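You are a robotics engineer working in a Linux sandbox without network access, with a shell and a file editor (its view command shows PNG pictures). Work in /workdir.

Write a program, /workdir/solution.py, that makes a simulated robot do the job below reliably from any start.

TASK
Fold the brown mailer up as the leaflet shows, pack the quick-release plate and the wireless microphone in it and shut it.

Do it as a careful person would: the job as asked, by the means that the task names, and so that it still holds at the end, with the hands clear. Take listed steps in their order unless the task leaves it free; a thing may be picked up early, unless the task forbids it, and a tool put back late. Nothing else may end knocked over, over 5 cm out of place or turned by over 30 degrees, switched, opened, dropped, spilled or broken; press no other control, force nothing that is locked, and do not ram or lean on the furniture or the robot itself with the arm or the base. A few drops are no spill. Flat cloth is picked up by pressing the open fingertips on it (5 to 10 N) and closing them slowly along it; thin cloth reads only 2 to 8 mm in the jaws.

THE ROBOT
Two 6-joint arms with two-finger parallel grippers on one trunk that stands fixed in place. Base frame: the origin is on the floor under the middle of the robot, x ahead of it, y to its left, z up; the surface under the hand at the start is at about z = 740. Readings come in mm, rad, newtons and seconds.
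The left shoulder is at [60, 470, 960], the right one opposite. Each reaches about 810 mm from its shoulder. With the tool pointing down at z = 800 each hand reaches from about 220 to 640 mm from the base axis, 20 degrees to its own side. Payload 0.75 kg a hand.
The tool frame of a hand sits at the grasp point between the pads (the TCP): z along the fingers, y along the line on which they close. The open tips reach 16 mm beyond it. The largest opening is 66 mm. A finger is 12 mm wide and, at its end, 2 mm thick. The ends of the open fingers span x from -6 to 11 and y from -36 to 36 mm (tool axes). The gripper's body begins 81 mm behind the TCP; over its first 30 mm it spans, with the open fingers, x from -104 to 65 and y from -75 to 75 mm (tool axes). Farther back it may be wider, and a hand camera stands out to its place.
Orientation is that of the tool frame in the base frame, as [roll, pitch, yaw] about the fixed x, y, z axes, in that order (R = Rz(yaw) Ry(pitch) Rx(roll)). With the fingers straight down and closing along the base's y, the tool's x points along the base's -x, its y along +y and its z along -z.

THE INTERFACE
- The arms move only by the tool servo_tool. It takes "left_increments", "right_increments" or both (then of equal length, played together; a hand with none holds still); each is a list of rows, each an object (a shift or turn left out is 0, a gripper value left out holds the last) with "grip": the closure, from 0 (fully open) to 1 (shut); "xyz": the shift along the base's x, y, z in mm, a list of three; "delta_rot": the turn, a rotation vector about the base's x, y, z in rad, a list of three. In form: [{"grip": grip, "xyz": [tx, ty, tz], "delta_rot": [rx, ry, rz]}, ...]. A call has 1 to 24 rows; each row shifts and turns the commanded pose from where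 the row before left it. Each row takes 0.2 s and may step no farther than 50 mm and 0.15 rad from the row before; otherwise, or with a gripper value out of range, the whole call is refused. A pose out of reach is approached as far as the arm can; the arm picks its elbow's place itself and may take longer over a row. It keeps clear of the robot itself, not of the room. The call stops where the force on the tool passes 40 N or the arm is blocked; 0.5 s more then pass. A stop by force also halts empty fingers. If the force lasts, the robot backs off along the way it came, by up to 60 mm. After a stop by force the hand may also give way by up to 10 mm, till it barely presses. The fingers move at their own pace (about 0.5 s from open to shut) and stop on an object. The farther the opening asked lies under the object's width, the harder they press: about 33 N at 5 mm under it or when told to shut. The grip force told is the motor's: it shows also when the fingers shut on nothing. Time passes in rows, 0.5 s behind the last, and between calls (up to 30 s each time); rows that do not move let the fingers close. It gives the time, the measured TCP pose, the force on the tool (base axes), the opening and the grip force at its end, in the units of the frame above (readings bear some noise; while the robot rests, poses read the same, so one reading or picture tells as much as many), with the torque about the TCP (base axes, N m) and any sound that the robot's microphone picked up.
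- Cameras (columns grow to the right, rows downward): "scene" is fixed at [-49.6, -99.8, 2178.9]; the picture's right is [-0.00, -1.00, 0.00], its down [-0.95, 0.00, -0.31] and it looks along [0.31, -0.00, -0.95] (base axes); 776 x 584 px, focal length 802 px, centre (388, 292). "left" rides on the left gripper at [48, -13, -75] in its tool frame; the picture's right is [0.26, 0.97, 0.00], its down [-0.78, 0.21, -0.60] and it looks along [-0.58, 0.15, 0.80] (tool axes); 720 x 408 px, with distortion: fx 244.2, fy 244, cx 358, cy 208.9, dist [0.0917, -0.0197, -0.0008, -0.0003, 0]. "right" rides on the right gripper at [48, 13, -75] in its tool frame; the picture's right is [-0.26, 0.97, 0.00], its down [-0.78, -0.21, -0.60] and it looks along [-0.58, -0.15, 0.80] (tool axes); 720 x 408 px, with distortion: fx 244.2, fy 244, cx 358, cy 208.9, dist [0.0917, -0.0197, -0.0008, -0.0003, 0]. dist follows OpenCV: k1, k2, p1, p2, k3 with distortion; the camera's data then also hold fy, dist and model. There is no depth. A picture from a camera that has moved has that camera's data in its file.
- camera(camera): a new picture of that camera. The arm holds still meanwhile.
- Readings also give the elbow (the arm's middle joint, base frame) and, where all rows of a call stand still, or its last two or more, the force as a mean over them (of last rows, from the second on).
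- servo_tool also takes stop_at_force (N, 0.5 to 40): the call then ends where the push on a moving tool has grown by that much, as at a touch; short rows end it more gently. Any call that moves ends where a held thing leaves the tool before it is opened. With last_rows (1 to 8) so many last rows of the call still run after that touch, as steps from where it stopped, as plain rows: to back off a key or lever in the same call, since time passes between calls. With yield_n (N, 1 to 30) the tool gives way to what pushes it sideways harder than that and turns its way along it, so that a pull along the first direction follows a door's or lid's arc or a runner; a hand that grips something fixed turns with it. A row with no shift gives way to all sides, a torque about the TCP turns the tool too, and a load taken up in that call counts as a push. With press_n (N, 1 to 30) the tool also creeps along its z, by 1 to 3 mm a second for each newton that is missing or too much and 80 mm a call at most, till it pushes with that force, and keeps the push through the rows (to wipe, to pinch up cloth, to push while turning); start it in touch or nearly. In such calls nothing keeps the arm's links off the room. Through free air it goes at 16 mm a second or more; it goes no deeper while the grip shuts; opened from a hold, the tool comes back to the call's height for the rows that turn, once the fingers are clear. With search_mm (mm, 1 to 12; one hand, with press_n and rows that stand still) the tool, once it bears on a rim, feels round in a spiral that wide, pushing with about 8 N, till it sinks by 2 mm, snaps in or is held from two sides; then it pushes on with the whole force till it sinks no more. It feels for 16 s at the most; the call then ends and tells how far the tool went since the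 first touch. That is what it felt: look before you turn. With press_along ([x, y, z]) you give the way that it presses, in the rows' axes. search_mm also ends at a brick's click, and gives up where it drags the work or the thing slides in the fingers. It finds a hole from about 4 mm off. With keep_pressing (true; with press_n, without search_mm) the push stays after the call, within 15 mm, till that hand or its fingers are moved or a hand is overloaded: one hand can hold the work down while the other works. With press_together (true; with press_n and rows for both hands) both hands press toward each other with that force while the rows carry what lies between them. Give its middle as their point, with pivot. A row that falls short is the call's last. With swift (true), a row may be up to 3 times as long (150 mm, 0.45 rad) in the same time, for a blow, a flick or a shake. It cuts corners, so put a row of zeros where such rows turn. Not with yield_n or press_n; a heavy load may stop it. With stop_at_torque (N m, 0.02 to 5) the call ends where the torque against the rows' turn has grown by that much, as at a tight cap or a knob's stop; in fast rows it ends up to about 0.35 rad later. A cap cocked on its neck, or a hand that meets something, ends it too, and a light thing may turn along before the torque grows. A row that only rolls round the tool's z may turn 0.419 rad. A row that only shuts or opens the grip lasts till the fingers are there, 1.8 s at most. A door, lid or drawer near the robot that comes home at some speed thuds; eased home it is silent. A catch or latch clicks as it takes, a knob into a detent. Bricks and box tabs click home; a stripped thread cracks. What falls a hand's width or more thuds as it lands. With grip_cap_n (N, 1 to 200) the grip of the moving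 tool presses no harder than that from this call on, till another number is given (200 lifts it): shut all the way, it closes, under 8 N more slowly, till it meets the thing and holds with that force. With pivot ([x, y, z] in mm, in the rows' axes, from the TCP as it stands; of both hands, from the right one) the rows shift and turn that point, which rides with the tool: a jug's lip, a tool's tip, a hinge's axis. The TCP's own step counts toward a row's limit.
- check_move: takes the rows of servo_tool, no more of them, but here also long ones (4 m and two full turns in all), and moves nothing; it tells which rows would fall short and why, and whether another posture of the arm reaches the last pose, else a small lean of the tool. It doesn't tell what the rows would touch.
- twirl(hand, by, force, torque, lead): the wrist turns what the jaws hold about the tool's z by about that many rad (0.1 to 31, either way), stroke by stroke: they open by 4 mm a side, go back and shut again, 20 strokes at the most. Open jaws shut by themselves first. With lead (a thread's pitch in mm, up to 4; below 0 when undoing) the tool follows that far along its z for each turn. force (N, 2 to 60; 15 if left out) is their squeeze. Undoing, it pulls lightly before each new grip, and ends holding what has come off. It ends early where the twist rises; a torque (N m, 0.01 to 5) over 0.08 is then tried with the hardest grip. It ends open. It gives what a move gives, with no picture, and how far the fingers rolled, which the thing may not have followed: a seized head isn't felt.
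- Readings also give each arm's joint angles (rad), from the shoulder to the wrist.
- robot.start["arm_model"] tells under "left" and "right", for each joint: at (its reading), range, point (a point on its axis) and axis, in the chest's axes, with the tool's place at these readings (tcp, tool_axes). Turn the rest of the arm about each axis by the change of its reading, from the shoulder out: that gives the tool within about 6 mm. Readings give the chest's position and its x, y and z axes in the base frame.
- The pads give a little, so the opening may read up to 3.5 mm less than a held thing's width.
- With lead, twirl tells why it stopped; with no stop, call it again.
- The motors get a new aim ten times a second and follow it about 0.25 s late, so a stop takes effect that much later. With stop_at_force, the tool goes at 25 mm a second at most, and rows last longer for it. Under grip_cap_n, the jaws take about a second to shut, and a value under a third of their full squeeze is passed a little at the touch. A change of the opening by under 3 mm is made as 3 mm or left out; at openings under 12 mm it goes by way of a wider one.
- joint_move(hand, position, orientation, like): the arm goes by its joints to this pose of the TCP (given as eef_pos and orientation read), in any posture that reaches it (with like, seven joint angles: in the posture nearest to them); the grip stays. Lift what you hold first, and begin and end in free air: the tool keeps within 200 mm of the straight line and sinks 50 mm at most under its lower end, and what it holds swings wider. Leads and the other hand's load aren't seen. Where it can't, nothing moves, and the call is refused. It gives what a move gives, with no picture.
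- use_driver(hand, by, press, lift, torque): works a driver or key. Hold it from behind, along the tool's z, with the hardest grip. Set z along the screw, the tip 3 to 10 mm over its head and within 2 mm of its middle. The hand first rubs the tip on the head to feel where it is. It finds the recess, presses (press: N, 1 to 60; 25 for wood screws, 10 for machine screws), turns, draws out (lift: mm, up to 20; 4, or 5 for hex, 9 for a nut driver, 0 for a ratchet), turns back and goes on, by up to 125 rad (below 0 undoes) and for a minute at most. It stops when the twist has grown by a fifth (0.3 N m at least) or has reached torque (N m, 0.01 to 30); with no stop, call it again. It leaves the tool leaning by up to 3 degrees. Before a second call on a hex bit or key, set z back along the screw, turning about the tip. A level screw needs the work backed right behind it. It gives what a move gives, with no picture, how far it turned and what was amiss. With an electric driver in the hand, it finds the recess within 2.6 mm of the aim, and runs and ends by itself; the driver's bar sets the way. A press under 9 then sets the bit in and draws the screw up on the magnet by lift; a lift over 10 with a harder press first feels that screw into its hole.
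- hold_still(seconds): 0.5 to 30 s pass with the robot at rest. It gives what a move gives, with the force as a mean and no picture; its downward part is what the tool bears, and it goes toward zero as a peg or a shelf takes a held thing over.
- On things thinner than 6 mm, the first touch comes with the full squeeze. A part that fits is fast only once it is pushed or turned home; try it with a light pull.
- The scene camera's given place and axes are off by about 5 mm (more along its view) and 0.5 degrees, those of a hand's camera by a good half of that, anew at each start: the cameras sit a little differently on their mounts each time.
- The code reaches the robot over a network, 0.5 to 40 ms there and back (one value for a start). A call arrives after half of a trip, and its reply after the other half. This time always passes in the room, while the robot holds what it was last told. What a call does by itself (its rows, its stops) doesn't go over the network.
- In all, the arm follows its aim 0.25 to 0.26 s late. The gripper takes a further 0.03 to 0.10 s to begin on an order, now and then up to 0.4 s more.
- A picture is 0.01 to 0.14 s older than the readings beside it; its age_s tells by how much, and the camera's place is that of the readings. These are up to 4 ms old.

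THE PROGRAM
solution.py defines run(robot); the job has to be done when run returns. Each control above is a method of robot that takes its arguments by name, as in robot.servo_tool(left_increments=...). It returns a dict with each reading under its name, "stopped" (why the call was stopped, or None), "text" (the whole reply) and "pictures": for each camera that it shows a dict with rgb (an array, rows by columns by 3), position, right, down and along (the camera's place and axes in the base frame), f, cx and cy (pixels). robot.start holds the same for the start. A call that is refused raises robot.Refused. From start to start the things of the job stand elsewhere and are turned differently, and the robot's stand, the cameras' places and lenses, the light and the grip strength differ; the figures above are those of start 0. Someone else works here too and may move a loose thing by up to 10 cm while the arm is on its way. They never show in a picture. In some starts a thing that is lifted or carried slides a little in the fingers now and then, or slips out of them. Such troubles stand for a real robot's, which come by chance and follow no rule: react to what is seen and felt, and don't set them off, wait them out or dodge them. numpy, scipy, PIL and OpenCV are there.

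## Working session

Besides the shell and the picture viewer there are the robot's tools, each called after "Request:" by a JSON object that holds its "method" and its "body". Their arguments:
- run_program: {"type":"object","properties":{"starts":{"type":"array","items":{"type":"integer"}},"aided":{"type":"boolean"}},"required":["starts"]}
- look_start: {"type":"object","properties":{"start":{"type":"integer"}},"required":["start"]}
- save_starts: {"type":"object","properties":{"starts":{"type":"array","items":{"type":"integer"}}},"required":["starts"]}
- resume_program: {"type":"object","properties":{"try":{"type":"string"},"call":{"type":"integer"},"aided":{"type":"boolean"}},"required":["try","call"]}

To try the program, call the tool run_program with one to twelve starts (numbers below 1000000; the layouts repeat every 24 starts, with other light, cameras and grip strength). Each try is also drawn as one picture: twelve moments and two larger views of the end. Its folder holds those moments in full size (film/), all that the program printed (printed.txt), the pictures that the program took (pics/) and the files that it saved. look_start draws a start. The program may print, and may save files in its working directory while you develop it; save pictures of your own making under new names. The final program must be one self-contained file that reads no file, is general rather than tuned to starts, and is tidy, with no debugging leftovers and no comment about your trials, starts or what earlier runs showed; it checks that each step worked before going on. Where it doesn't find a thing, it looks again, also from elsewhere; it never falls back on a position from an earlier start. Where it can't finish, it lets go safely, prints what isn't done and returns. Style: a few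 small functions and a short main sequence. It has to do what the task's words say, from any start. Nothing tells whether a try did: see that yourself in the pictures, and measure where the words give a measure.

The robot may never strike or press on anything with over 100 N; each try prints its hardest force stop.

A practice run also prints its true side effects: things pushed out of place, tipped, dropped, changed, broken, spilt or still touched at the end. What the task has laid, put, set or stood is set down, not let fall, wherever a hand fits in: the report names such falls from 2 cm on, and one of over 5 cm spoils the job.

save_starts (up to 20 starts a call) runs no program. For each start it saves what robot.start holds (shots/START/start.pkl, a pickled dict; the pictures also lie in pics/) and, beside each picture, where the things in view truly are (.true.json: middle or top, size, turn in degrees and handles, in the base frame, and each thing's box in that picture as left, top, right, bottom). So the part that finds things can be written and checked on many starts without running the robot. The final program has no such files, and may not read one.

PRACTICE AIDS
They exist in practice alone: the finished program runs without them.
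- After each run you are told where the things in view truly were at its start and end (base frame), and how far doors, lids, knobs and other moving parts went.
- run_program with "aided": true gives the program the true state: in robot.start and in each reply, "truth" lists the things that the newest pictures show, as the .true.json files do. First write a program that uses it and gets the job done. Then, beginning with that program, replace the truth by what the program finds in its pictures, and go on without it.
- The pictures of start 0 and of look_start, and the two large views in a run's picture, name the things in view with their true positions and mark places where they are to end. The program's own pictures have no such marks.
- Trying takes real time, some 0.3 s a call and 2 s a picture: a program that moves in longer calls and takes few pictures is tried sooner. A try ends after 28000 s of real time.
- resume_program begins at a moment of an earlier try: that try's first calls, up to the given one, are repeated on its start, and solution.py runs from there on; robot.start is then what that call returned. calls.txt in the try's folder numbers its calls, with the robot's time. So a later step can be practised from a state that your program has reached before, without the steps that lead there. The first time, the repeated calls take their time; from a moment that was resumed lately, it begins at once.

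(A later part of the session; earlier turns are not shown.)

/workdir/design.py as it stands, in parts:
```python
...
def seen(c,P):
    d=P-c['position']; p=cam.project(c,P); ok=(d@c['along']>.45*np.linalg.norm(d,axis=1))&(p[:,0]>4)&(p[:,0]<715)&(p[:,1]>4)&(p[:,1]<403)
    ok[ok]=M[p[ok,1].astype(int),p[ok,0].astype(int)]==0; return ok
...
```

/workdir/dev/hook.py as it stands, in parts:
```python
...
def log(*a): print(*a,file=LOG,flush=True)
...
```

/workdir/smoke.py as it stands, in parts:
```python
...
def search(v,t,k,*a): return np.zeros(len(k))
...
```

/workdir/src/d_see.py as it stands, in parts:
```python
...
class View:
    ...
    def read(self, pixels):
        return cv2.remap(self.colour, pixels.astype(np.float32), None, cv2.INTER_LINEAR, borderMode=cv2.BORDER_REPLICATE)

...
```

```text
truly, parts that move: brown mailer right front ear turns from 90 (shut) to 0 (open) degrees: -0 at the start, -16 to 172 on the way, 89.6 at the end; brown mailer front wall turns from 90 (shut) to 0 (open) degrees: 0 at the start, -0.1 to 140.1 on the way, 91.2 at the end; brown mailer lid turns from 90 (shut) to 0 (open) degrees: -0 at the start, -3 to 0.5 on the way, -0 at the end; brown mailer back wall turns from 90 (shut) to 0 (open) degrees: -0 at the start, -0.3 to 138.4 on the way, 90.1 at the end; brown mailer left lid wing turns from 90 (shut) to 0 (open) degrees: 0 at the start, -3.8 to 0.9 on the way, -0 at the end; brown mailer left back ear turns from 90 (shut) to 0 (open) degrees: 0 at the start, -16.9 to 162.1 on the way, 74.8 at the end; brown mailer right outer wall turns from 90 (shut) to 0 (open) degrees: 0 at the start, 0 to 95.2 on the way, 89.6 at the end; brown mailer right wall top turns from 90 (shut) to 0 (open) degrees: 0 at the start, 0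 to 86.9 on the way, 84.1 at the end
FAIL lockR the mailer is not to be seen

start 49: the program ran to its end; ended at 956 s after 610 calls; force stops 0; side effects: none; picture: runs/072_start49/film.png
truly, at the start (base frame, mm): brown mailer middle [294.0, -19.0, 741.0], turned -104.0 degrees; quick-release plate middle [388.0, 267.0, 748.0], turned -168.0 degrees; brown mailer inside top [298.0, -20.0, 743.0], turned -104.0 degrees; wireless microphone middle [448.0, -438.0, 749.0], turned 165.0 degrees; brown mailer left outer wall middle [325.0, 107.0, 741.0], turned to 0.0 degrees (shut 90.0, open 0.0); brown mailer left wall top middle [333.0, 141.0, 741.0], turned to 0.0 degrees (shut 90.0, open 0.0); brown mailer left back ear middle [412.0, 78.0, 741.0], turned to 0.0 degrees (shut 90.0, open 0.0); brown mailer left inner wall middle [341.0, 174.0, 741.0], turned to 0.0 degrees (shut 90.0, open 0.0); brown mailer left front ear middle [234.0, 121.0, 741.0], turned to -0.0 degrees (shut 90.0, open 0.0); brown mailer back wall middle [385.0, -41.0, 741.0], turned to -0.0 degrees (shut 90.0, open 0.0); brown mailer front wall middle [204.0, 2.0, 741.0], turned to 0.0 degrees (shut 90.0, open 0.0); brown mailer left lid wing middle [500.0, 44.0, 741.0], turned to 0.0 degrees (shut 90.0, open 0.0); brown mailer lid middle [473.0, -63.0, 741.0], turned to -0.0 degrees (shut 90.0, open 0.0); brown mailer right outer wall middle [264.0, -146.0, 741.0], turned to 0.0 degrees (shut 90.0, open 0.0); brown mailer right wall top middle [255.0, -180.0, 741.0], turned to 0.0 degrees (shut 90.0, open 0.0); brown mailer right back ear middle [354.0, -160.0, 741.0], turned to 0.0 degrees (shut 90.0, open 0.0)
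truly, at the end (base frame, mm): brown mailer right wall top middle [358.0, -98.0, 805.0], turned to 80.1 degrees (shut 90.0, open 0.0); brown mailer left wall top middle [355.0, 92.0, 805.0], turned to 79.9 degrees (shut 90.0, open 0.0); brown mailer right outer wall middle [358.0, -101.0, 773.0], turned to 89.6 degrees (shut 90.0, open 0.0); brown mailer left outer wall middle [355.0, 96.0, 773.0], turned to 89.6 degrees (shut 90.0, open 0.0); brown mailer right inner wall middle [358.0, -94.0, 775.0], turned to 99.2 degrees (shut 90.0, open 0.0); brown mailer right lid wing middle [359.0, -90.0, 779.0], turned to 89.1 degrees (shut 90.0, open 0.0); brown mailer left inner wall middle [355.0, 89.0, 775.0], turned to 99.4 degrees (shut 90.0, open 0.0); brown mailer left lid wing middle [355.0, 85.0, 779.0], turned to 89.1 degrees (shut 90.0, open 0.0); leaflet middle [635.0, -442.0, 873.0], turned -87.0 degrees; brown mailer lid middle [357.0, -3.0, 802.0], turned to 91.4 degrees (shut 90.0, open 0.0); brown mailer front wall middle [295.0, -4.0, 773.0], turned to 89.2 degrees (shut 90.0, open 0.0); brown mailer back wall middle [417.0, -2.0, 773.0], turned to 90.9 degrees (shut 90.0, open 0.0)
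truly, parts that move: brown mailer left outer wall turns from 90 (shut) to 0 (open) degrees: 0 at the start, -0.1 to 90.4 on the way, 89.6 at the end; brown mailer left wall top turns from 90 (shut) to 0 (open) degrees: 0 at the start, -0.1 to 98.6 on the way, 79.9 at the end; brown mailer left back ear turns from 90 (shut) to 0 (open) degrees: 0 at the start, -17.1 to 164.6 on the way, 89.6 at the end; brown mailer left inner wall turns from 90 (shut) to 0 (open) degrees: 0 at the start, 0 to 109.2 on the way, 99.4 at the end; brown mailer left front ear turns from 90 (shut) to 0 (open) degrees: -0 at the start, -17 to 169.8 on the way, 89.5 at the end; brown mailer back wall turns from 90 (shut) to 0 (open) degrees: -0 at the start, -0.2 to 139.5 on the way, 90.9 at the end; brown mailer front wall turns from 90 (shut) to 0 (open) degrees: 0 at the start, -0.9 to 138.8 on the way, 89.2 at the end; brown mailer left lid wing turns from 90 (shut) to 0 (open) degrees: 0 at the start, -0.2 to 105 on the way, 89.1 at the end
Backing off: the quick-release plate is not where it was

start 51: the program ran to its end; ended at 869 s after 562 calls; force stops 1, the hardest at 40 N; side effects: none; picture: runs/072_start51/film.png
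truly, at the start (base frame, mm): brown mailer middle [323.0, -104.0, 741.0], turned -87.0 degrees; quick-release plate middle [510.0, 250.0, 748.0], turned -156.0 degrees; brown mailer inside top [327.0, -104.0, 743.0], turned -87.0 degrees; wireless microphone middle [474.0, -288.0, 749.0], turned -93.0 degrees; brown mailer right back ear middle [421.0, -221.0, 741.0], turned to 0.0 degrees (shut 90.0, open 0.0); brown mailer right outer wall middle [330.0, -234.0, 741.0], turned to 0.0 degrees (shut 90.0, open 0.0); brown mailer right wall top middle [331.0, -268.0, 741.0], turned to 0.0 degrees (shut 90.0, open 0.0); brown mailer right inner wall middle [333.0, -303.0, 741.0], turned to 0.0 degrees (shut 90.0, open 0.0); brown mailer right lid wing middle [514.0, -204.0, 741.0], turned to 0.0 degrees (shut 90.0, open 0.0); brown mailer back wall middle [416.0, -99.0, 741.0], turned to -0.0 degrees (shut 90.0, open 0.0); brown mailer right front ear middle [238.0, -231.0, 741.0], turned to -0.0 degrees (shut 90.0, open 0.0); brown mailer lid middle [507.0, -94.0, 741.0], turned to -0.0 degrees (shut 90.0, open 0.0); brown mailer left wall top middle [314.0, 61.0, 741.0], turned to 0.0 degrees (shut 90.0, open 0.0); brown mailer left inner wall middle [312.0, 95.0, 741.0], turned to 0.0 degrees (shut 90.0, open 0.0); brown mailer front wall middle [230.0, -109.0, 741.0], turned to 0.0 degrees (shut 90.0, open 0.0); brown mailer left outer wall middle [316.0, 26.0, 741.0], turned to 0.0 degrees (shut 90.0, open 0.0)
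truly, at the end (base frame, mm): brown mailer middle [396.0, -4.0, 741.0], turned -89.0 degrees; quick-release plate middle [409.0, 426.0, 748.0], turned 147.0 degrees; brown mailer inside top [400.0, -4.0, 743.0], turned -89.0 degrees; wireless microphone middle [396.0, -435.0, 749.0], turned 33.0 degrees; brown mailer left wall top middle [392.0, 157.0, 761.0], turned to 31.1 degrees (shut 90.0, open 0.0); brown mailer left inner wall middle [393.0, 142.0, 790.0], turned to 76.6 degrees (shut 90.0, open 0.0); brown mailer right wall top middle [399.0, -100.0, 805.0], turned to 80.8 degrees (shut 90.0, open 0.0); brown mailer right front ear middle [364.0, -100.0, 772.0], turned to 89.5 degrees (shut 90.0, open 0.0); brown mailer left outer wall middle [393.0, 124.0, 750.0], turned to 16.0 degrees (shut 90.0, open 0.0); brown mailer right lid wing middle [464.0, -113.0, 865.0], turned to 0.2 degrees (shut 90.0, open 0.0); brown mailer right outer wall middle [399.0, -103.0, 773.0], turned to 89.6 degrees (shut 90.0, open 0.0); brown mailer left lid wing middle [458.0, 108.0, 865.0], turned to 0.3 degrees (shut 90.0, open 0.0); brown mailer right inner wall middle [399.0, -96.0, 775.0], turned to 98.4 degrees (shut 90.0, open 0.0); brown mailer left front ear middle [359.0, 91.0, 772.0], turned to 87.0 degrees (shut 90.0, open 0.0); brown mailer left back ear middle [429.0, 93.0, 772.0], turned to 85.7 degrees (shut 90.0, open 0.0); brown mailer front wall middle [334.0, -6.0, 773.0], turned to 89.0 degrees (shut 90.0, open 0.0)
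truly, parts that move: brown mailer right back ear turns from 90 (shut) to 0 (open) degrees: 0 at the start, -17.1 to 165.2 on the way, 89.5 at the end; brown mailer right outer wall turns from 90 (shut) to 0 (open) degrees: 0 at the start, -0.3 to 93.1 on the way, 89.6 at the end; brown mailer right wall top turns from 90 (shut) to 0 (open) degrees: 0 at the start, 0 to 98.2 on the way, 80.8 at the end; brown mailer right inner wall turns from 90 (shut) to 0 (open) degrees: 0 at the start, 0 to 109.9 on the way, 98.4 at the end; brown mailer right lid wing turns from 90 (shut) to 0 (open) degrees: 0 at the start, 0 to 0.3 on the way, 0.2 at the end; brown mailer back wall turns from 90 (shut) to 0 (open) degrees: -0 at the start, -0.3 to 139 on the way, 88.7 at the end; brown mailer right front ear turns from 90 (shut) to 0 (open) degrees: -0 at the start, -16.3 to 170.7 on the way, 89.5 at the end; brown mailer lid turns from 90 (shut) to 0 (open) degrees: -0 at the start, -0.8 to 0.8 on the way, -0.4 at the end
Backing off: stopped in row 7 (left hand): the force on the tool passed its limit at 40 N (the readings are from after the stop); the commanded pose is now the measured one
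Backing off: the side has not rolled over
Backing off: the side has not rolled over
FAIL lockL the side does not lock

start 55: the program ran to its end; ended at 923 s after 579 calls; force stops 0; side effects: none; picture: runs/072_start55/film.png
truly, at the start (base frame, mm): brown mailer middle [300.0, -25.0, 741.0], turned -102.0 degrees; quick-release plate middle [489.0, 365.0, 748.0], turned -31.0 degrees; brown mailer inside top [304.0, -25.0, 743.0], turned -102.0 degrees; wireless microphone middle [382.0, -278.0, 749.0], turned 32.0 degrees; brown mailer left inner wall middle [342.0, 170.0, 741.0], turned to 0.0 degrees (shut 90.0, open 0.0); brown mailer left wall top middle [335.0, 137.0, 741.0], turned to 0.0 degrees (shut 90.0, open 0.0); brown mailer left outer wall middle [327.0, 103.0, 741.0], turned to 0.0 degrees (shut 90.0, open 0.0); brown mailer left back ear middle [415.0, 76.0, 741.0], turned to 0.0 degrees (shut 90.0, open 0.0); brown mailer right outer wall middle [272.0, -152.0, 741.0], turned to 0.0 degrees (shut 90.0, open 0.0); brown mailer right back ear middle [363.0, -164.0, 741.0], turned to 0.0 degrees (shut 90.0, open 0.0); brown mailer right wall top middle [265.0, -186.0, 741.0], turned to 0.0 degrees (shut 90.0, open 0.0); brown mailer left front ear middle [236.0, 115.0, 741.0], turned to -0.0 degrees (shut 90.0, open 0.0); brown mailer right inner wall middle [258.0, -219.0, 741.0], turned to 0.0 degrees (shut 90.0, open 0.0); brown mailer back wall middle [391.0, -44.0, 741.0], turned to -0.0 degrees (shut 90.0, open 0.0); brown mailer right front ear middle [184.0, -125.0, 741.0], turned to -0.0 degrees (shut 90.0, open 0.0); brown mailer right lid wing middle [458.0, -172.0, 741.0], turned to 0.0 degrees (shut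 90.0, open 0.0)
truly, at the end (base frame, mm): brown mailer middle [354.0, -5.0, 741.0], turned -91.0 degrees; brown mailer right wall top middle [353.0, -100.0, 805.0], turned to 84.7 degrees (shut 90.0, open 0.0); brown mailer right outer wall middle [353.0, -103.0, 773.0], turned to 89.6 degrees (shut 90.0, open 0.0); brown mailer left wall top middle [355.0, 91.0, 805.0], turned to 79.9 degrees (shut 90.0, open 0.0); brown mailer right inner wall middle [353.0, -96.0, 774.0], turned to 94.6 degrees (shut 90.0, open 0.0); brown mailer left outer wall middle [355.0, 94.0, 773.0], turned to 89.6 degrees (shut 90.0, open 0.0); brown mailer left inner wall middle [355.0, 87.0, 775.0], turned to 99.4 degrees (shut 90.0, open 0.0); brown mailer left lid wing middle [356.0, 83.0, 779.0], turned to 89.1 degrees (shut 90.0, open 0.0); brown mailer lid middle [355.0, -5.0, 802.0], turned to 91.4 degrees (shut 90.0, open 0.0); leaflet middle [677.0, -273.0, 873.0], turned -106.0 degrees; brown mailer tuck flap middle [296.0, -4.0, 772.0], turned to 88.2 degrees (shut 90.0, open 0.0); brown mailer front wall middle [292.0, -4.0, 773.0], turned to 89.2 degrees (shut 90.0, open 0.0); brown mailer back wall middle [415.0, -5.0, 773.0], turned to 90.8 degrees (shut 90.0, open 0.0)
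truly, parts that move: brown mailer left inner wall turns from 90 (shut) to 0 (open) degrees: 0 at the start, 0 to 109 on the way, 99.4 at the end; brown mailer left wall top turns from 90 (shut) to 0 (open) degrees: 0 at the start, 0 to 98.2 on the way, 79.9 at the end; brown mailer left outer wall turns from 90 (shut) to 0 (open) degrees: 0 at the start, -0.3 to 90.4 on the way, 89.6 at the end; brown mailer left back ear turns from 90 (shut) to 0 (open) degrees: 0 at the start, -16.8 to 165.9 on the way, 89.6 at the end; brown mailer right outer wall turns from 90 (shut) to 0 (open) degrees: 0 at the start, -0.1 to 93.3 on the way, 89.6 at the end; brown mailer right back ear turns from 90 (shut) to 0 (open) degrees: 0 at the start, -16.8 to 163.8 on the way, 89.5 at the end; brown mailer right wall top turns from 90 (shut) to 0 (open) degrees: 0 at the start, 0 to 86.8 on the way, 84.7 at the end; brown mailer left front ear turns from 90 (shut) to 0 (open) degrees: -0 at the start, -16.5 to 169.3 on the way, 89.5 at the end

start 58: the program ran to its end; ended at 960 s after 640 calls; force stops 0; side effects: none; picture: runs/072_start58/film.png
truly, at the start (base frame, mm): brown mailer middle [388.0, 63.0, 741.0], turned 155.0 degrees; quick-release plate middle [549.0, 282.0, 748.0], turned -150.0 degrees; brown mailer inside top [386.0, 59.0, 743.0], turned 155.0 degrees; wireless microphone middle [430.0, -253.0, 749.0], turned -131.0 degrees; brown mailer lid middle [310.0, -104.0, 741.0], turned to -0.0 degrees (shut 90.0, open 0.0); brown mailer tuck flap middle [272.0, -183.0, 741.0], turned to -0.0 degrees (shut 90.0, open 0.0); brown mailer left lid wing middle [409.0, -152.0, 741.0], turned to 0.0 degrees (shut 90.0, open 0.0);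 brown mailer right front ear middle [316.0, 198.0, 741.0], turned to -0.0 degrees (shut 90.0, open 0.0); brown mailer right outer wall middle [270.0, 118.0, 741.0], turned to 0.0 degrees (shut 90.0, open 0.0); brown mailer back wall middle [348.0, -21.0, 741.0], turned to -0.0 degrees (shut 90.0, open 0.0); brown mailer right wall top middle [239.0, 133.0, 741.0], turned to 0.0 degrees (shut 90.0, open 0.0); brown mailer front wall middle [427.0, 147.0, 741.0], turned to 0.0 degrees (shut 90.0, open 0.0); brown mailer right lid wing middle [209.0, -58.0, 741.0], turned to 0.0 degrees (shut 90.0, open 0.0); brown mailer right inner wall middle [208.0, 148.0, 741.0], turned to 0.0 degrees (shut 90.0, open 0.0); brown mailer left back ear middle [460.0, -72.0, 741.0], turned to 0.0 degrees (shut 90.0, open 0.0); brown mailer left outer wall middle [506.0, 8.0, 741.0], turned to 0.0 degrees (shut 90.0, open 0.0)
truly, at the end (base frame, mm): brown mailer middle [389.0, 8.0, 741.0], turned -85.0 degrees; quick-release plate middle [394.0, 428.0, 748.0], turned 148.0 degrees; brown mailer inside top [393.0, 9.0, 743.0], turned -85.0 degrees; wireless microphone middle [400.0, -435.0, 749.0], turned -148.0 degrees; brown mailer left inner wall middle [376.0, 155.0, 790.0], turned to 75.5 degrees (shut 90.0, open 0.0); brown mailer left wall top middle [375.0, 169.0, 761.0], turned to 30.7 degrees (shut 90.0, open 0.0); brown mailer left outer wall middle [378.0, 137.0, 750.0], turned to 15.4 degrees (shut 90.0, open 0.0); brown mailer left lid wing middle [442.0, 124.0, 865.0], turned to 0.2 degrees (shut 90.0, open 0.0); brown mailer left front ear middle [346.0, 101.0, 773.0], turned to 87.4 degrees (shut 90.0, open 0.0); brown mailer left back ear middle [415.0, 109.0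, 772.0], turned to 83.9 degrees (shut 90.0, open 0.0); brown mailer right wall top middle [397.0, -87.0, 805.0], turned to 78.2 degrees (shut 90.0, open 0.0); brown mailer right front ear middle [362.0, -89.0, 773.0], turned to 89.5 degrees (shut 90.0, open 0.0); brown mailer right lid wing middle [461.0, -96.0, 865.0], turned to 0.2 degrees (shut 90.0, open 0.0); brown mailer right inner wall middle [397.0, -83.0, 775.0], turned to 101.0 degrees (shut 90.0, open 0.0); brown mailer lid middle [451.0, 14.0, 864.0], turned to -0.3 degrees (shut 90.0, open 0.0); brown mailer front wall middle [327.0, 3.0, 773.0], turned to 88.1 degrees (shut 90.0, open 0.0)
truly, parts that move: brown mailer lid turns from 90 (shut) to 0 (open) degrees: -0 at the start, -0.6 to 0.7 on the way, -0.3 at the end; brown mailer tuck flap turns from 90 (shut) to 0 (open) degrees: -0 at the start, -0 to 0.2 on the way, 0.2 at the end; brown mailer left lid wing turns from 90 (shut) to 0 (open) degrees: 0 at the start, 0 to 0.3 on the way, 0.2 at the end; brown mailer right front ear turns from 90 (shut) to 0 (open) degrees: -0 at the start, -16.7 to 171.3 on the way, 89.5 at the end; brown mailer right outer wall turns from 90 (shut) to 0 (open) degrees: 0 at the start, -0.1 to 92.8 on the way, 89.7 at the end; brown mailer back wall turns from 90 (shut) to 0 (open) degrees: -0 at the start, -0.4 to 138.7 on the way, 89.6 at the end; brown mailer right wall top turns from 90 (shut) to 0 (open) degrees: 0 at the start, 0 to 91.7 on the way, 78.2 at the end; brown mailer front wall turns from 90 (shut) to 0 (open) degrees: 0 at the start, -1.1 to 139.1 on the way, 88.1 at the end
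Backing off: the item is not in the fingers
Backing off: the side has not rolled over
Backing off: the side has not rolled over
Backing off: the side has not rolled over
FAIL lockL the side does not lock

start 56: the program ran to its end; ended at 1033 s after 629 calls; force stops 0; side effects: none; picture: runs/072_start56/film.png
truly, at the start (base frame, mm): brown mailer middle [442.0, -37.0, 741.0], turned 134.0 degrees; quick-release plate middle [502.0, 281.0, 748.0], turned 161.0 degrees; brown mailer inside top [440.0, -40.0, 743.0], turned 134.0 degrees; wireless microphone middle [451.0, -497.0, 749.0], turned -141.0 degrees; brown mailer right outer wall middle [352.0, 57.0, 741.0], turned to 0.0 degrees (shut 90.0, open 0.0); brown mailer right wall top middle [328.0, 82.0, 741.0], turned to 0.0 degrees (shut 90.0, open 0.0); brown mailer right inner wall middle [304.0, 106.0, 741.0], turned to 0.0 degrees (shut 90.0, open 0.0); brown mailer right front ear middle [423.0, 115.0, 741.0], turned to -0.0 degrees (shut 90.0, open 0.0); brown mailer right back ear middle [291.0, -13.0, 741.0], turned to 0.0 degrees (shut 90.0, open 0.0); brown mailer lid middle [310.0, -165.0, 741.0], turned to -0.0 degrees (shut 90.0, open 0.0); brown mailer front wall middle [509.0, 28.0, 741.0], turned to 0.0 degrees (shut 90.0, open 0.0); brown mailer back wall middle [375.0, -102.0, 741.0], turned to -0.0 degrees (shut 90.0, open 0.0); brown mailer tuck flap middle [247.0, -226.0, 741.0], turned to -0.0 degrees (shut 90.0, open 0.0); brown mailer left lid wing middle [386.0, -245.0, 741.0], turned to 0.0 degrees (shut 90.0, open 0.0); brown mailer right lid wing middle [232.0, -87.0, 741.0], turned to 0.0 degrees (shut 90.0, open 0.0); brown mailer left back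 ear middle [462.0, -189.0, 741.0], turned to 0.0 degrees (shut 90.0, open 0.0)
truly, at the end (base frame, mm): brown mailer right wall top middle [362.0, -99.0, 805.0], turned to 79.9 degrees (shut 90.0, open 0.0); brown mailer right outer wall middle [362.0, -102.0, 773.0], turned to 89.6 degrees (shut 90.0, open 0.0); brown mailer left wall top middle [367.0, 91.0, 805.0], turned to 79.7 degrees (shut 90.0, open 0.0); brown mailer right inner wall middle [362.0, -95.0, 775.0], turned to 99.4 degrees (shut 90.0, open 0.0); brown mailer right lid wing middle [363.0, -91.0, 779.0], turned to 89.0 degrees (shut 90.0, open 0.0); brown mailer left outer wall middle [367.0, 95.0, 773.0], turned to 89.6 degrees (shut 90.0, open 0.0); brown mailer left inner wall middle [367.0, 87.0, 775.0], turned to 99.5 degrees (shut 90.0, open 0.0); brown mailer left lid wing middle [367.0, 83.0, 779.0], turned to 89.1 degrees (shut 90.0, open 0.0); brown mailer lid middle [365.0, -4.0, 802.0], turned to 91.5 degrees (shut 90.0, open 0.0); brown mailer front wall middle [303.0, -2.0, 773.0], turned to 89.3 degrees (shut 90.0, open 0.0); brown mailer tuck flap middle [306.0, -2.0, 772.0], turned to 88.1 degrees (shut 90.0, open 0.0); brown mailer back wall middle [425.0, -5.0, 773.0], turned to 90.7 degrees (shut 90.0, open 0.0); leaflet middle [714.0, -486.0, 873.0], turned -93.0 degrees
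truly, parts that move: brown mailer right outer wall turns from 90 (shut) to 0 (open) degrees: 0 at the start, -0.4 to 92 on the way, 89.6 at the end; brown mailer right wall top turns from 90 (shut) to 0 (open) degrees: 0 at the start, -0.3 to 96.3 on the way, 79.9 at the end; brown mailer right inner wall turns from 90 (shut) to 0 (open) degrees: 0 at the start, 0 to 109 on the way, 99.4 at the end; brown mailer right front ear turns from 90 (shut) to 0 (open) degrees: -0 at the start, -16 to 171 on the way, 89.5 at the end; brown mailer right back ear turns from 90 (shut) to 0 (open) degrees: 0 at the start, -16.8 to 163.5 on the way, 89.6 at the end; brown mailer lid turns from 90 (shut) to 0 (open) degrees: -0 at the start, -2.3 to 91.5 on the way, 91.5 at the end; brown mailer front wall turns from 90 (shut) to 0 (open) degrees: 0 at the start, -0.1 to 139.4 on the way, 89.3 at the end; brown mailer back wall turns from 90 (shut) to 0 (open) degrees: -0 at the start, -0.3 to 139.3 on the way, 90.7 at the end

start 60: the program ran to its end; ended at 993 s after 606 calls; force stops 0; side effects: none; picture: runs/072_start60/film.png
truly, at the start (base frame, mm): brown mailer middle [286.0, 16.0, 741.0], turned -82.0 degrees; quick-release plate middle [406.0, 306.0, 748.0], turned 59.0 degrees; brown mailer inside top [290.0, 16.0, 743.0], turned -82.0 degrees; wireless microphone middle [340.0, -258.0, 749.0], turned 23.0 degrees; brown mailer right outer wall middle [305.0, -113.0, 741.0], turned to 0.0 degrees (shut 90.0, open 0.0); brown mailer right back ear middle [395.0, -92.0, 741.0], turned to 0.0 degrees (shut 90.0, open 0.0); brown mailer right wall top middle [310.0, -147.0, 741.0], turned to 0.0 degrees (shut 90.0, open 0.0); brown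 mailer right inner wall middle [315.0, -181.0, 741.0], turned to 0.0 degrees (shut 90.0, open 0.0); brown mailer left back ear middle [359.0, 150.0, 741.0], turned to 0.0 degrees (shut 90.0, open 0.0); brown mailer left lid wing middle [453.0, 152.0, 741.0], turned to 0.0 degrees (shut 90.0, open 0.0); brown mailer right front ear middle [213.0, -119.0, 741.0], turned to -0.0 degrees (shut 90.0, open 0.0); brown mailer back wall middle [378.0, 30.0, 741.0], turned to -0.0 degrees (shut 90.0, open 0.0); brown mailer left wall top middle [262.0, 179.0, 741.0], turned to 0.0 degrees (shut 90.0, open 0.0); brown mailer left inner wall middle [257.0, 213.0, 741.0], turned to 0.0 degrees (shut 90.0, open 0.0); brown mailer left outer wall middle [267.0, 144.0, 741.0], turned to 0.0 degrees (shut 90.0, open 0.0); brown mailer right lid wing middle [486.0, -66.0, 741.0], turned to 0.0 degrees (shut 90.0, open 0.0)
truly, at the end (base frame, mm): brown mailer left wall top middle [366.0, 103.0, 805.0], turned to 79.6 degrees (shut 90.0, open 0.0); brown mailer left outer wall middle [366.0, 106.0, 773.0], turned to 89.6 degrees (shut 90.0, open 0.0); brown mailer left inner wall middle [366.0, 99.0, 775.0], turned to 99.6 degrees (shut 90.0, open 0.0); brown mailer left lid wing middle [367.0, 95.0, 779.0], turned to 89.1 degrees (shut 90.0, open 0.0); brown mailer right wall top middle [363.0, -88.0, 805.0], turned to 80.7 degrees (shut 90.0, open 0.0); brown mailer right outer wall middle [363.0, -91.0, 773.0], turned to 89.6 degrees (shut 90.0, open 0.0); brown mailer right inner wall middle [363.0, -84.0, 775.0], turned to 98.5 degrees (shut 90.0, open 0.0); brown mailer right lid wing middle [364.0, -80.0, 779.0], turned to 89.1 degrees (shut 90.0, open 0.0); brown mailer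 lid middle [365.0, 8.0, 802.0], turned to 91.4 degrees (shut 90.0, open 0.0); brown mailer front wall middle [303.0, 9.0, 773.0], turned to 89.3 degrees (shut 90.0, open 0.0); brown mailer tuck flap middle [306.0, 8.0, 772.0], turned to 88.2 degrees (shut 90.0, open 0.0); brown mailer back wall middle [426.0, 7.0, 773.0], turned to 90.8 degrees (shut 90.0, open 0.0); leaflet middle [709.0, -401.0, 873.0], turned -92.0 degrees
truly, parts that move: brown mailer right outer wall turns from 90 (shut) to 0 (open) degrees: 0 at the start, -0.1 to 93.3 on the way, 89.6 at the end; brown mailer right back ear turns from 90 (shut) to 0 (open) degrees: 0 at the start, -16.8 to 166.4 on the way, 89.5 at the end; brown mailer right wall top turns from 90 (shut) to 0 (open) degrees: 0 at the start, 0 to 97.1 on the way, 80.7 at the end; brown mailer right inner wall turns from 90 (shut) to 0 (open) degrees: 0 at the start, 0 to 108.1 on the way, 98.5 at the end; brown mailer left back ear turns from 90 (shut) to 0 (open) degrees: 0 at the start, -16.9 to 165.1 on the way, 89.5 at the end; brown mailer left lid wing turns from 90 (shut) to 0 (open) degrees: 0 at the start, -0.1 to 105.4 on the way, 89.1 at the end; brown mailer right front ear turns from 90 (shut) to 0 (open) degrees: -0 at the start, -17 to 168.9 on the way, 89.5 at the end; brown mailer back wall turns from 90 (shut) to 0 (open) degrees: -0 at the start, -0.3 to 139.1 on the way, 90.8 at the end
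Backing off: the quick-release plate is not where it was

start 62: the program ran to its end; ended at 1039 s after 655 calls; force stops 0; side effects: none; picture: runs/072_start62/film.png
truly, at the start (base frame, mm): brown mailer middle [396.0, -49.0, 741.0], turned 56.0 degrees; quick-release plate middle [394.0, 257.0, 748.0], turned 61.0 degrees; brown mailer inside top [393.0, -47.0, 743.0], turned 56.0 degrees; wireless microphone middle [299.0, -385.0, 749.0], turned -87.0 degrees; leaflet middle [601.0, -459.0, 873.0], turned -85.0 degrees; brown mailer left front ear middle [403.0, -202.0, 741.0], turned to -0.0 degrees (shut 90.0, open 0.0); brown mailer left inner wall middle [284.0, -213.0, 741.0], turned to 0.0 degrees (shut 90.0, open 0.0); brown mailer lid middle [244.0, 55.0, 741.0], turned to -0.0 degrees (shut 90.0, open 0.0); brown mailer left wall top middle [303.0, -185.0, 741.0], turned to 0.0 degrees (shut 90.0, open 0.0); brown mailer front wall middle [473.0, -101.0, 741.0], turned to 0.0 degrees (shut 90.0, open 0.0); brown mailer right lid wing middle [306.0, 147.0, 741.0], turned to 0.0 degrees (shut 90.0, open 0.0); brown mailer left outer wall middle [323.0, -156.0, 741.0], turned to 0.0 degrees (shut 90.0, open 0.0); brown mailer back wall middle [319.0, 4.0, 741.0], turned to -0.0 degrees (shut 90.0, open 0.0); brown mailer tuck flap middle [172.0, 105.0, 741.0], turned to -0.0 degrees (shut 90.0, open 0.0); brown mailer right back ear middle [390.0, 104.0, 741.0], turned to 0.0 degrees (shut 90.0, open 0.0); brown mailer left lid wing middle [181.0, -36.0, 741.0], turned to 0.0 degrees (shut 90.0, open 0.0)
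truly, at the end (base frame, mm): brown mailer right wall top middle [361.0, -97.0, 805.0], turned to 79.7 degrees (shut 90.0, open 0.0); brown mailer left wall top middle [357.0, 94.0, 805.0], turned to 79.9 degrees (shut 90.0, open 0.0); brown mailer right outer wall middle [361.0, -100.0, 773.0], turned to 89.6 degrees (shut 90.0, open 0.0); brown mailer left outer wall middle [357.0, 97.0, 773.0], turned to 89.6 degrees (shut 90.0, open 0.0); brown mailer right inner wall middle [361.0, -93.0, 775.0], turned to 99.5 degrees (shut 90.0, open 0.0); brown mailer left inner wall middle [357.0, 90.0, 775.0], turned to 99.3 degrees (shut 90.0, open 0.0); brown mailer left lid wing middle [358.0, 86.0, 779.0], turned to 89.1 degrees (shut 90.0, open 0.0); leaflet middle [613.0, -456.0, 873.0], turned -88.0 degrees; brown mailer lid middle [360.0, -2.0, 802.0], turned to 91.5 degrees (shut 90.0, open 0.0); brown mailer front wall middle [297.0, -3.0, 773.0], turned to 89.3 degrees (shut 90.0, open 0.0); brown mailer back wall middle [420.0, 0.0, 773.0], turned to 90.7 degrees (shut 90.0, open 0.0)
truly, parts that move: brown mailer left front ear turns from 90 (shut) to 0 (open) degrees: -0 at the start, -16.4 to 169.8 on the way, 89.5 at the end; brown mailer left inner wall turns from 90 (shut) to 0 (open) degrees: 0 at the start, 0 to 110.5 on the way, 99.3 at the end; brown mailer lid turns from 90 (shut) to 0 (open) degrees: -0 at the start, -1.8 to 91.5 on the way, 91.5 at the end; brown mailer left wall top turns from 90 (shut) to 0 (open) degrees: 0 at the start, 0 to 98.3 on the way, 79.9 at the end; brown mailer front wall turns from 90 (shut) to 0 (open) degrees: 0 at the start, -0.6 to 139.3 on the way, 89.3 at the end; brown mailer right lid wing turns from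 90 (shut) to 0 (open) degrees: 0 at the start, 0 to 104.9 on the way, 89.1 at the end; brown mailer left outer wall turns from 90 (shut) to 0 (open) degrees: 0 at the start, 0 to 90.4 on the way, 89.6 at the end; brown mailer back wall turns from 90 (shut) to 0 (open) degrees: -0 at the start, -0.3 to 138.9 on the way, 90.7 at the end

start 63: the program ran to its end; ended at 1013 s after 619 calls; force stops 0; side effects: none; picture: runs/072_start63/film.png
truly, at the start (base frame, mm): brown mailer middle [337.0, 22.0, 741.0], turned 162.0 degrees; quick-release plate middle [407.0, 220.0, 748.0], turned -65.0 degrees; brown mailer inside top [335.0, 18.0, 743.0], turned 162.0 degrees; wireless microphone middle [481.0, -379.0, 749.0], turned -29.0 degrees; brown mailer front wall middle [366.0, 110.0, 741.0], turned to 0.0 degrees (shut 90.0, open 0.0); brown mailer right front ear middle [249.0, 147.0, 741.0], turned to -0.0 degrees (shut 90.0, open 0.0); brown mailer right outer wall middle [213.0, 62.0, 741.0], turned to 0.0 degrees (shut 90.0, open 0.0); brown mailer lid middle [279.0, -154.0, 741.0], turned to -0.0 degrees (shut 90.0, open 0.0); brown mailer left lid wing middle [384.0, -189.0, 741.0], turned to 0.0 degrees (shut 90.0, open 0.0); brown mailer left front ear middle [482.0, 71.0, 741.0], turned to -0.0 degrees (shut 90.0, open 0.0); brown mailer back wall middle [308.0, -67.0, 741.0], turned to -0.0 degrees (shut 90.0, open 0.0); brown mailer tuck flap middle [252.0, -237.0, 741.0], turned to -0.0 degrees (shut 90.0, open 0.0); brown mailer left back ear middle [425.0, -103.0, 741.0], turned to 0.0 degrees (shut 90.0, open 0.0); brown mailer left outer wall middle [460.0, -19.0, 741.0], turned to 0.0 degrees (shut 90.0, open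 0.0); brown mailer right back ear middle [192.0, -27.0, 741.0], turned to 0.0 degrees (shut 90.0, open 0.0); brown mailer right lid wing middle [174.0, -120.0, 741.0], turned to 0.0 degrees (shut 90.0, open 0.0)
truly, at the end (base frame, mm): brown mailer left wall top middle [369.0, 103.0, 805.0], turned to 87.5 degrees (shut 90.0, open 0.0); brown mailer left outer wall middle [369.0, 107.0, 773.0], turned to 89.6 degrees (shut 90.0, open 0.0); brown mailer left inner wall middle [369.0, 100.0, 774.0], turned to 91.8 degrees (shut 90.0, open 0.0); brown mailer left lid wing middle [369.0, 96.0, 779.0], turned to 89.0 degrees (shut 90.0, open 0.0); brown mailer right wall top middle [359.0, -87.0, 805.0], turned to 85.8 degrees (shut 90.0, open 0.0); brown mailer right outer wall middle [359.0, -90.0, 773.0], turned to 89.6 degrees (shut 90.0, open 0.0); brown mailer right inner wall middle [359.0, -83.0, 774.0], turned to 93.5 degrees (shut 90.0, open 0.0); brown mailer right lid wing middle [360.0, -79.0, 779.0], turned to 89.0 degrees (shut 90.0, open 0.0); brown mailer lid middle [365.0, 8.0, 802.0], turned to 91.5 degrees (shut 90.0, open 0.0); brown mailer front wall middle [302.0, 11.0, 773.0], turned to 89.3 degrees (shut 90.0, open 0.0); brown mailer tuck flap middle [305.0, 11.0, 772.0], turned to 88.1 degrees (shut 90.0, open 0.0); brown mailer back wall middle [425.0, 5.0, 773.0], turned to 90.7 degrees (shut 90.0, open 0.0); leaflet middle [717.0, -389.0, 873.0], turned -89.0 degrees
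truly, parts that move: brown mailer front wall turns from 90 (shut) to 0 (open) degrees: 0 at the start, 0 to 139.5 on the way, 89.3 at the end; brown mailer right front ear turns from 90 (shut) to 0 (open) degrees: -0 at the start, -17.1 to 171.5 on the way, 89.5 at the end; brown mailer right outer wall turns from 90 (shut) to 0 (open) degrees: 0 at the start, 0 to 92.6 on the way, 89.6 at the end; brown mailer lid turns from 90 (shut) to 0 (open) degrees: -0 at the start, -1.9 to 91.5 on the way, 91.5 at the end; brown mailer left lid wing turns from 90 (shut) to 0 (open) degrees: 0 at the start, 0 to 104.6 on the way, 89 at the end; brown mailer left front ear turns from 90 (shut) to 0 (open) degrees: -0 at the start, -17 to 169.9 on the way, 89.5 at the end; brown mailer back wall turns from 90 (shut) to 0 (open) degrees: -0 at the start, -0.4 to 139 on the way, 90.7 at the end; brown mailer tuck flap turns from 90 (shut) to 0 (open) degrees: -0 at the start, -0 to 118 on the way, 88.1 at the end

start 64: the program ran to its end; ended at 983 s after 611 calls; force stops 0; side effects: none; picture: runs/072_start64/film.png
truly, at the start (base frame, mm): brown mailer middle [349.0, 15.0, 741.0], turned -63.0 degrees; quick-release plate middle [568.0, 307.0, 748.0], turned -68.0 degrees; brown mailer inside top [353.0, 17.0, 743.0], turned -63.0 degrees; wireless microphone middle [546.0, -235.0, 749.0], turned -74.0 degrees; brown mailer right front ear middle [322.0, -135.0, 741.0], turned to -0.0 degrees (shut 90.0, open 0.0); brown mailer right outer wall middle [407.0, -101.0, 741.0], turned to 0.0 degrees (shut 90.0, open 0.0); brown mailer right wall top middle [423.0, -132.0, 741.0], turned to 0.0 degrees (shut 90.0, open 0.0); brown mailer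 right inner wall middle [438.0, -163.0, 741.0], turned to 0.0 degrees (shut 90.0, open 0.0); brown mailer front wall middle [266.0, -26.0, 741.0], turned to 0.0 degrees (shut 90.0, open 0.0); brown mailer left outer wall middle [291.0, 131.0, 741.0], turned to 0.0 degrees (shut 90.0, open 0.0); brown mailer left wall top middle [275.0, 163.0, 741.0], turned to 0.0 degrees (shut 90.0, open 0.0); brown mailer left back ear middle [376.0, 166.0, 741.0], turned to 0.0 degrees (shut 90.0, open 0.0); brown mailer left inner wall middle [260.0, 193.0, 741.0], turned to 0.0 degrees (shut 90.0, open 0.0); brown mailer right back ear middle [486.0, -53.0, 741.0], turned to 0.0 degrees (shut 90.0, open 0.0); brown mailer left front ear middle [212.0, 83.0, 741.0], turned to -0.0 degrees (shut 90.0, open 0.0); brown mailer back wall middle [432.0, 57.0, 741.0], turned to -0.0 degrees (shut 90.0, open 0.0)
truly, at the end (base frame, mm): brown mailer left wall top middle [360.0, 99.0, 805.0], turned to 79.5 degrees (shut 90.0, open 0.0); brown mailer left outer wall middle [360.0, 103.0, 773.0], turned to 89.7 degrees (shut 90.0, open 0.0); brown mailer right wall top middle [362.0, -91.0, 805.0], turned to 79.7 degrees (shut 90.0, open 0.0); brown mailer left inner wall middle [360.0, 96.0, 775.0], turned to 99.7 degrees (shut 90.0, open 0.0); brown mailer left lid wing middle [361.0, 92.0, 779.0], turned to 89.0 degrees (shut 90.0, open 0.0); brown mailer right outer wall middle [362.0, -94.0, 773.0], turned to 89.6 degrees (shut 90.0, open 0.0); brown mailer right inner wall middle [362.0, -87.0, 775.0], turned to 99.5 degrees (shut 90.0, open 0.0); brown mailer right lid wing middle [362.0, -83.0, 779.0], turned to 89.1 degrees (shut 90.0, open 0.0); brown mailer lid middle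 [362.0, 4.0, 802.0], turned to 91.5 degrees (shut 90.0, open 0.0); brown mailer front wall middle [299.0, 4.0, 773.0], turned to 89.2 degrees (shut 90.0, open 0.0); brown mailer back wall middle [422.0, 5.0, 773.0], turned to 90.7 degrees (shut 90.0, open 0.0)
truly, parts that move: brown mailer right front ear turns from 90 (shut) to 0 (open) degrees: -0 at the start, -16.7 to 169.4 on the way, 89.6 at the end; brown mailer right outer wall turns from 90 (shut) to 0 (open) degrees: 0 at the start, 0 to 93.1 on the way, 89.6 at the end; brown mailer right wall top turns from 90 (shut) to 0 (open) degrees: 0 at the start, 0 to 95.6 on the way, 79.7 at the end; brown mailer right inner wall turns from 90 (shut) to 0 (open) degrees: 0 at the start, -0.1 to 108.8 on the way, 99.5 at the end; brown mailer front wall turns from 90 (shut) to 0 (open) degrees: 0 at the start, -0.1 to 139.3 on the way, 89.2 at the end; brown mailer left outer wall turns from 90 (shut) to 0 (open) degrees: 0 at the start, 0 to 90.4 on the way, 89.7 at the end; brown mailer left wall top turns from 90 (shut) to 0 (open) degrees: 0 at the start, 0 to 98.1 on the way, 79.5 at the end; brown mailer left back ear turns from 90 (shut) to 0 (open) degrees: 0 at the start, -17.1 to 165 on the way, 89.6 at the end
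```

```bash
cd /workdir; python3 - <<'EOF'
import re
for s in (57,61,68,49,51,55,58,56,60,62,63,64):
    L=open(f'runs/072_start{s}/log.txt').read().split('\n'); seen=set()
    for i,l in enumerate(L):
        if 'variant' in l:
            h=l.split()[1][0]
            if h in seen: continue
            seen.add(h); out=[]; tz=''
            for m in L[i+1:]:
                if 'look' in m: break
                if 'tip z' in m: out.append('|z'+m.split()[2]+'/'+m.split()[4]+'|')
                elif 'roll_over' in m:
                    g=lambda k:(re.search(r' '+h+k+r'(-?\d+)',m) or [0,'-'])[1]
                    out.append(f"{g('o')},{g('t')},{g('i')}")
                elif '!' in m: out.append('CLICK' if 'click' in m else 'STOP')
                elif 'seat_tabs' in m: out.append('s')
            print(s,h,l.split()[2],' '.join(out))
EOF
```

```text
57 r 81 90,8,38 90,13,45 90,11,42 90,11,41 90,13,42 |z80.4/74.7| 91,29,45 91,54,46 91,63,46 90,80,44 88,88,49 89,91,56 89,92,63 s s s s CLICK s
57 l 79 90,8,39 90,11,45 90,10,42 90,12,46 90,12,48 |z79.1/73.3| 90,32,49 90,57,48 90,61,48 89,78,47 88,90,49 90,98,50 90,98,53 s CLICK s s s
61 r 79 90,7,40 90,10,46 90,10,47 88,13,59 |z78.4/73.7| 90,18,60 90,37,67 90,42,68 86,44,83 89,42,98 88,40,109 90,39,116 s s s s s STOP s
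68 r 81 90,7,34 90,10,38 90,9,36 90,9,35 |z81.4/76.6| 91,32,44 90,57,43 90,65,43 90,74,51 90,79,63 90,84,66 89,86,71 s s s s CLICK s
49 r None 90,8,40 90,11,45 90,10,44 |z82.7/79.0| 91,25,50 91,42,52 90,54,52 90,70,51 89,86,51 89,92,54 90,92,61 s CLICK s s s
49 l 81 90,8,39 90,12,43 90,11,42 90,11,42 90,11,42 90,11,43 |z81.3/74.8| 90,30,46 90,50,47 90,58,47 90,75,46 88,89,49 90,99,48 90,99,54 s s CLICK s s
51 r 81 90,7,38 90,10,44 90,9,42 90,9,43 90,11,48 |z80.1/74.1| 90,26,51 90,49,50 90,58,50 88,76,49 87,84,54 89,97,52 89,98,55 s CLICK s s s
51 l 79 90,9,42 90,11,47 89,12,46 82,15,75 |z76.2/72.3| 90,12,73 90,12,101 90,12,105 86,11,118 88,11,129 90,10,138 90,12,140 s s s s s STOP s
55 r 81 90,7,36 90,10,40 91,9,40 91,10,39 91,10,40 |z80.8/76.1| 92,21,46 91,51,46 91,61,46 90,71,51 90,79,59 90,83,63 89,87,66 s s s s CLICK s
55 l 79 90,8,37 90,11,41 90,12,38 90,13,38 90,15,42 |z78.5/73.3| 90,32,42 90,60,44 90,63,43 88,81,43 88,91,48 89,98,50 89,98,54 s CLICK s s s
58 r None 90,8,42 90,12,47 90,11,47 |z84.0/79.0| 90,22,53 90,43,53 90,55,53 90,72,52 88,86,52 89,91,59 89,92,63 s s CLICK s s
58 l 81 89,9,43 90,13,46 88,12,48 86,13,55 83,14,69 |z78.3/74.3| 90,13,66 90,14,89 90,13,96 90,11,111 90,11,126 90,10,136 90,11,140 s s s s s s s
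56 r 81 90,7,39 90,10,45 90,10,44 90,10,46 |z81.5/76.4| 91,27,50 90,49,51 90,57,51 90,74,50 88,87,52 90,95,53 90,96,58 s CLICK s s s
56 l 79 90,8,38 90,11,42 90,13,41 90,13,40 90,14,42 90,14,42 |z79.6/73.1| 90,31,45 90,65,43 90,68,42 88,83,42 88,92,47 90,98,49 90,99,53 s CLICK s s s
60 r None 90,8,38 90,11,42 90,10,43 |z84.4/79.0| 90,24,48 90,47,47 90,63,47 90,80,45 88,90,49 90,96,50 90,97,55 s CLICK s s s
60 l 81 89,8,41 90,10,45 90,10,44 90,10,46 90,10,46 |z81.2/74.8| 90,27,49 90,50,49 90,61,49 90,77,47 88,88,50 89,98,48 90,99,54 s CLICK s s s
62 r 81 90,8,36 90,11,41 90,10,41 90,11,41 90,10,40 |z81.1/75.0| 90,30,45 90,53,45 90,63,45 90,80,44 88,89,48 90,93,53 89,94,59 s CLICK s s s
62 l 79 89,8,41 90,10,43 90,10,43 90,10,43 90,10,44 90,11,46 |z78.6/72.6| 90,28,48 90,54,48 90,61,48 89,78,47 87,84,54 89,98,50 89,98,57 s CLICK s s s
63 r 81 90,8,39 90,11,44 90,10,43 90,10,43 90,11,44 90,11,44 |z81.0/74.5| 90,26,47 90,52,46 90,63,46 90,80,44 88,90,50 89,92,56 89,92,64 s s s s CLICK s
63 l 79 90,9,42 90,12,48 90,12,46 88,15,53 88,15,55 |z79.5/73.5| 90,28,55 90,48,56 90,54,56 90,69,55 89,84,54 90,96,53 90,98,57 s s s s CLICK s
64 r 81 90,8,38 90,10,43 90,10,43 90,10,42 90,10,44 |z81.0/74.9| 90,26,49 90,52,50 90,59,50 90,76,49 88,87,51 90,95,53 90,96,59 s CLICK s s s
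64 l 79 90,7,36 90,11,44 90,9,40 90,10,40 90,11,42 |z79.2/73.1| 90,30,46 90,56,47 90,61,47 88,79,46 88,86,54 89,97,51 89,98,55 s CLICK s s s
```

```bash
cd /workdir && sed -n '/^# lockR/,$p' runs/072_start68/log.txt | tail -22 | cut -c1-200; ls runs/072_start68/film;  for s in 57 55 63; do sed -n '/^# lockR/,/^# lockL/p' runs/072_start$s/log.txt | grep 'seat\|free_e\|!\|look' | cut -c1-150; done
```

```text
    . 417 roll_over r[-1,5,4] [397.0, -3.0, 741.0] -88.0  F87 lfe92 lbe87 lw1 lt1 rfe90 rbe90 ro90 rt10 ri38
    . 419 roll_over r[-1,4,4] [397.0, -3.0, 741.0] -88.0  F87 lfe93 lbe88 lw1 lt1 rfe91 rbe90 ro90 rt9 ri36
    . 421 roll_over r[-1,4,5] [397.0, -3.0, 741.0] -88.0  F87 lfe93 lbe88 lw1 lt1 rfe91 rbe90 ro90 rt9 ri35
  tip z 81.4 aim 76.6
    . 423 roll_over r[-2,10,1] [397.0, -3.0, 741.0] -88.0  F87 lfe93 lbe88 lw1 lt1 rfe95 rbe92 ro91 rt32 ri44
    . 425 roll_over r[-12,17,-4] [396.0, -3.0, 741.0] -88.0  F87 lfe93 lbe88 lw1 lt1 rfe90 rbe90 ro90 rt57 ri43
    . 427 roll_over r[-11,13,-4] [396.0, -3.0, 741.0] -88.0  F87 lfe93 lbe88 lw1 lt1 rfe90 rbe90 ro90 rt65 ri43
    . 429 roll_over r[-7,7,-3]w41.6 [396.0, -3.0, 741.0] -88.0  F87 lfe93 lbe88 lw1 lt1 rfe90 rbe90 ro90 rt74 ri51
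    . 431 roll_over r[-3,3,-3] [396.0, -3.0, 741.0] -88.0  F87 B84 lfe93 lbe88 lw1 lt1 rfe90 rbe90 ro90 rt79 ri63
    . 433 roll_over r[-1,4,-1] [396.0, -3.0, 741.0] -88.0  F87 B84 lfe93 lbe88 lw1 lt1 rfe90 rbe90 ro90 rt84 ri66
    . 435 roll_over r[0,3,1] [396.0, -3.0, 741.0] -88.0  F87 B84 lfe93 lbe88 lw1 lt1 rfe90 rbe89 ro89 rt86 ri71
    . 436 seat_tabs r[0,3,2]w8.6 
    . 437 seat_tabs r[-3,2,-1]w9.6 
    . 438 seat_tabs r[-4,1,-4]w8.2 
    . 439 seat_tabs r[3,1,1] 
   ! 440  click, click
    . 440 seat_tabs r[-1,2,-4] 
    . 441 free_ears l[-2,0,-5] 
  look 0.15 4.4s at (282 -311 -78.9) tilt26 err [148.4 -63.3 -2.1] F88 B88 lfe86 lbe75(81) lw-1(3) rfe90 rbe90 ro90(53) rt87(80) ri92(102)
  look 0.09 11.9s at (276 -249 -99.2) tilt90 err [154.5 -117.1 19.4] F91(83) B90 L0(4) lfe86 lbe75 lw-0(4) lo0(-8) li23 rfe90(97) rbe90 ro90(46) rt84(80) ri95(103)
FAIL lockR the mailer is not to be seen
F91 B90 lfe86 lbe75 li23 rfe90 rbe90 ro90 rt84 ri95
00_0s.png
01_52s.png
02_124s.png
03_178s.png
04_254s.png
05_364s.png
06_506s.png
07_611s.png
08_680s.png
09_686s.png
10_725s.png
11_764s.png
    . 398 seat_tabs r[2,2,1]w8.8 
    . 399 seat_tabs r[2,2,8]w8.8 
    . 400 seat_tabs r[2,1,4]w8.7 
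    . 401 seat_tabs r[2,-1,-1] 
   ! 402  click, click
    . 402 seat_tabs r[-2,2,1] 
    . 403 free_ears l[-1,1,-3] 
  look 0.48 2.8s at (393 1 -90.6)  err [0.6 0.9 -0.1] F87 B87 L-1 lfe87 lbe84 lt1 li22 rfe90 rbe90(86) ro90 rt88(80) ri91
    . 384 seat_tabs r[1,2,2]w8.5 
    . 385 seat_tabs r[2,2,11]w8.7 
    . 386 seat_tabs r[1,2,7]w8.5 
    . 387 seat_tabs r[-1,-1,0] 
   ! 388  click, click
    . 388 seat_tabs r[-2,1,-1] 
    . 389 free_ears l[-1,2,-1] 
  look 0.45 2.1s at (391 5 -92.5)  err [-0.2 -0.2 -0.0] F87 B87 L-1 lfe86 lbe84 lt1 li22 rfe90 rbe90 rw1 ro90 rt86(80) ri94(99)
    . 423 seat_tabs r[3,3,2]w8.8 
    . 424 seat_tabs r[3,3,10]w8.8 
    . 425 seat_tabs r[2,2,6]w8.6 
    . 426 seat_tabs r[2,0,0] 
   ! 427  click, click
    . 427 seat_tabs r[-1,2,-2] 
    . 428 free_ears l[-1,1,-3] 
  look 0.51 3.0s at (400 10 -92.2)  err [0.6 0.7 -0.2] F88 B87 L-1 lfe86 lbe85 lo1 lt1 li22(28) rfe90 rw1 ro90 rt87(80) ri92
```

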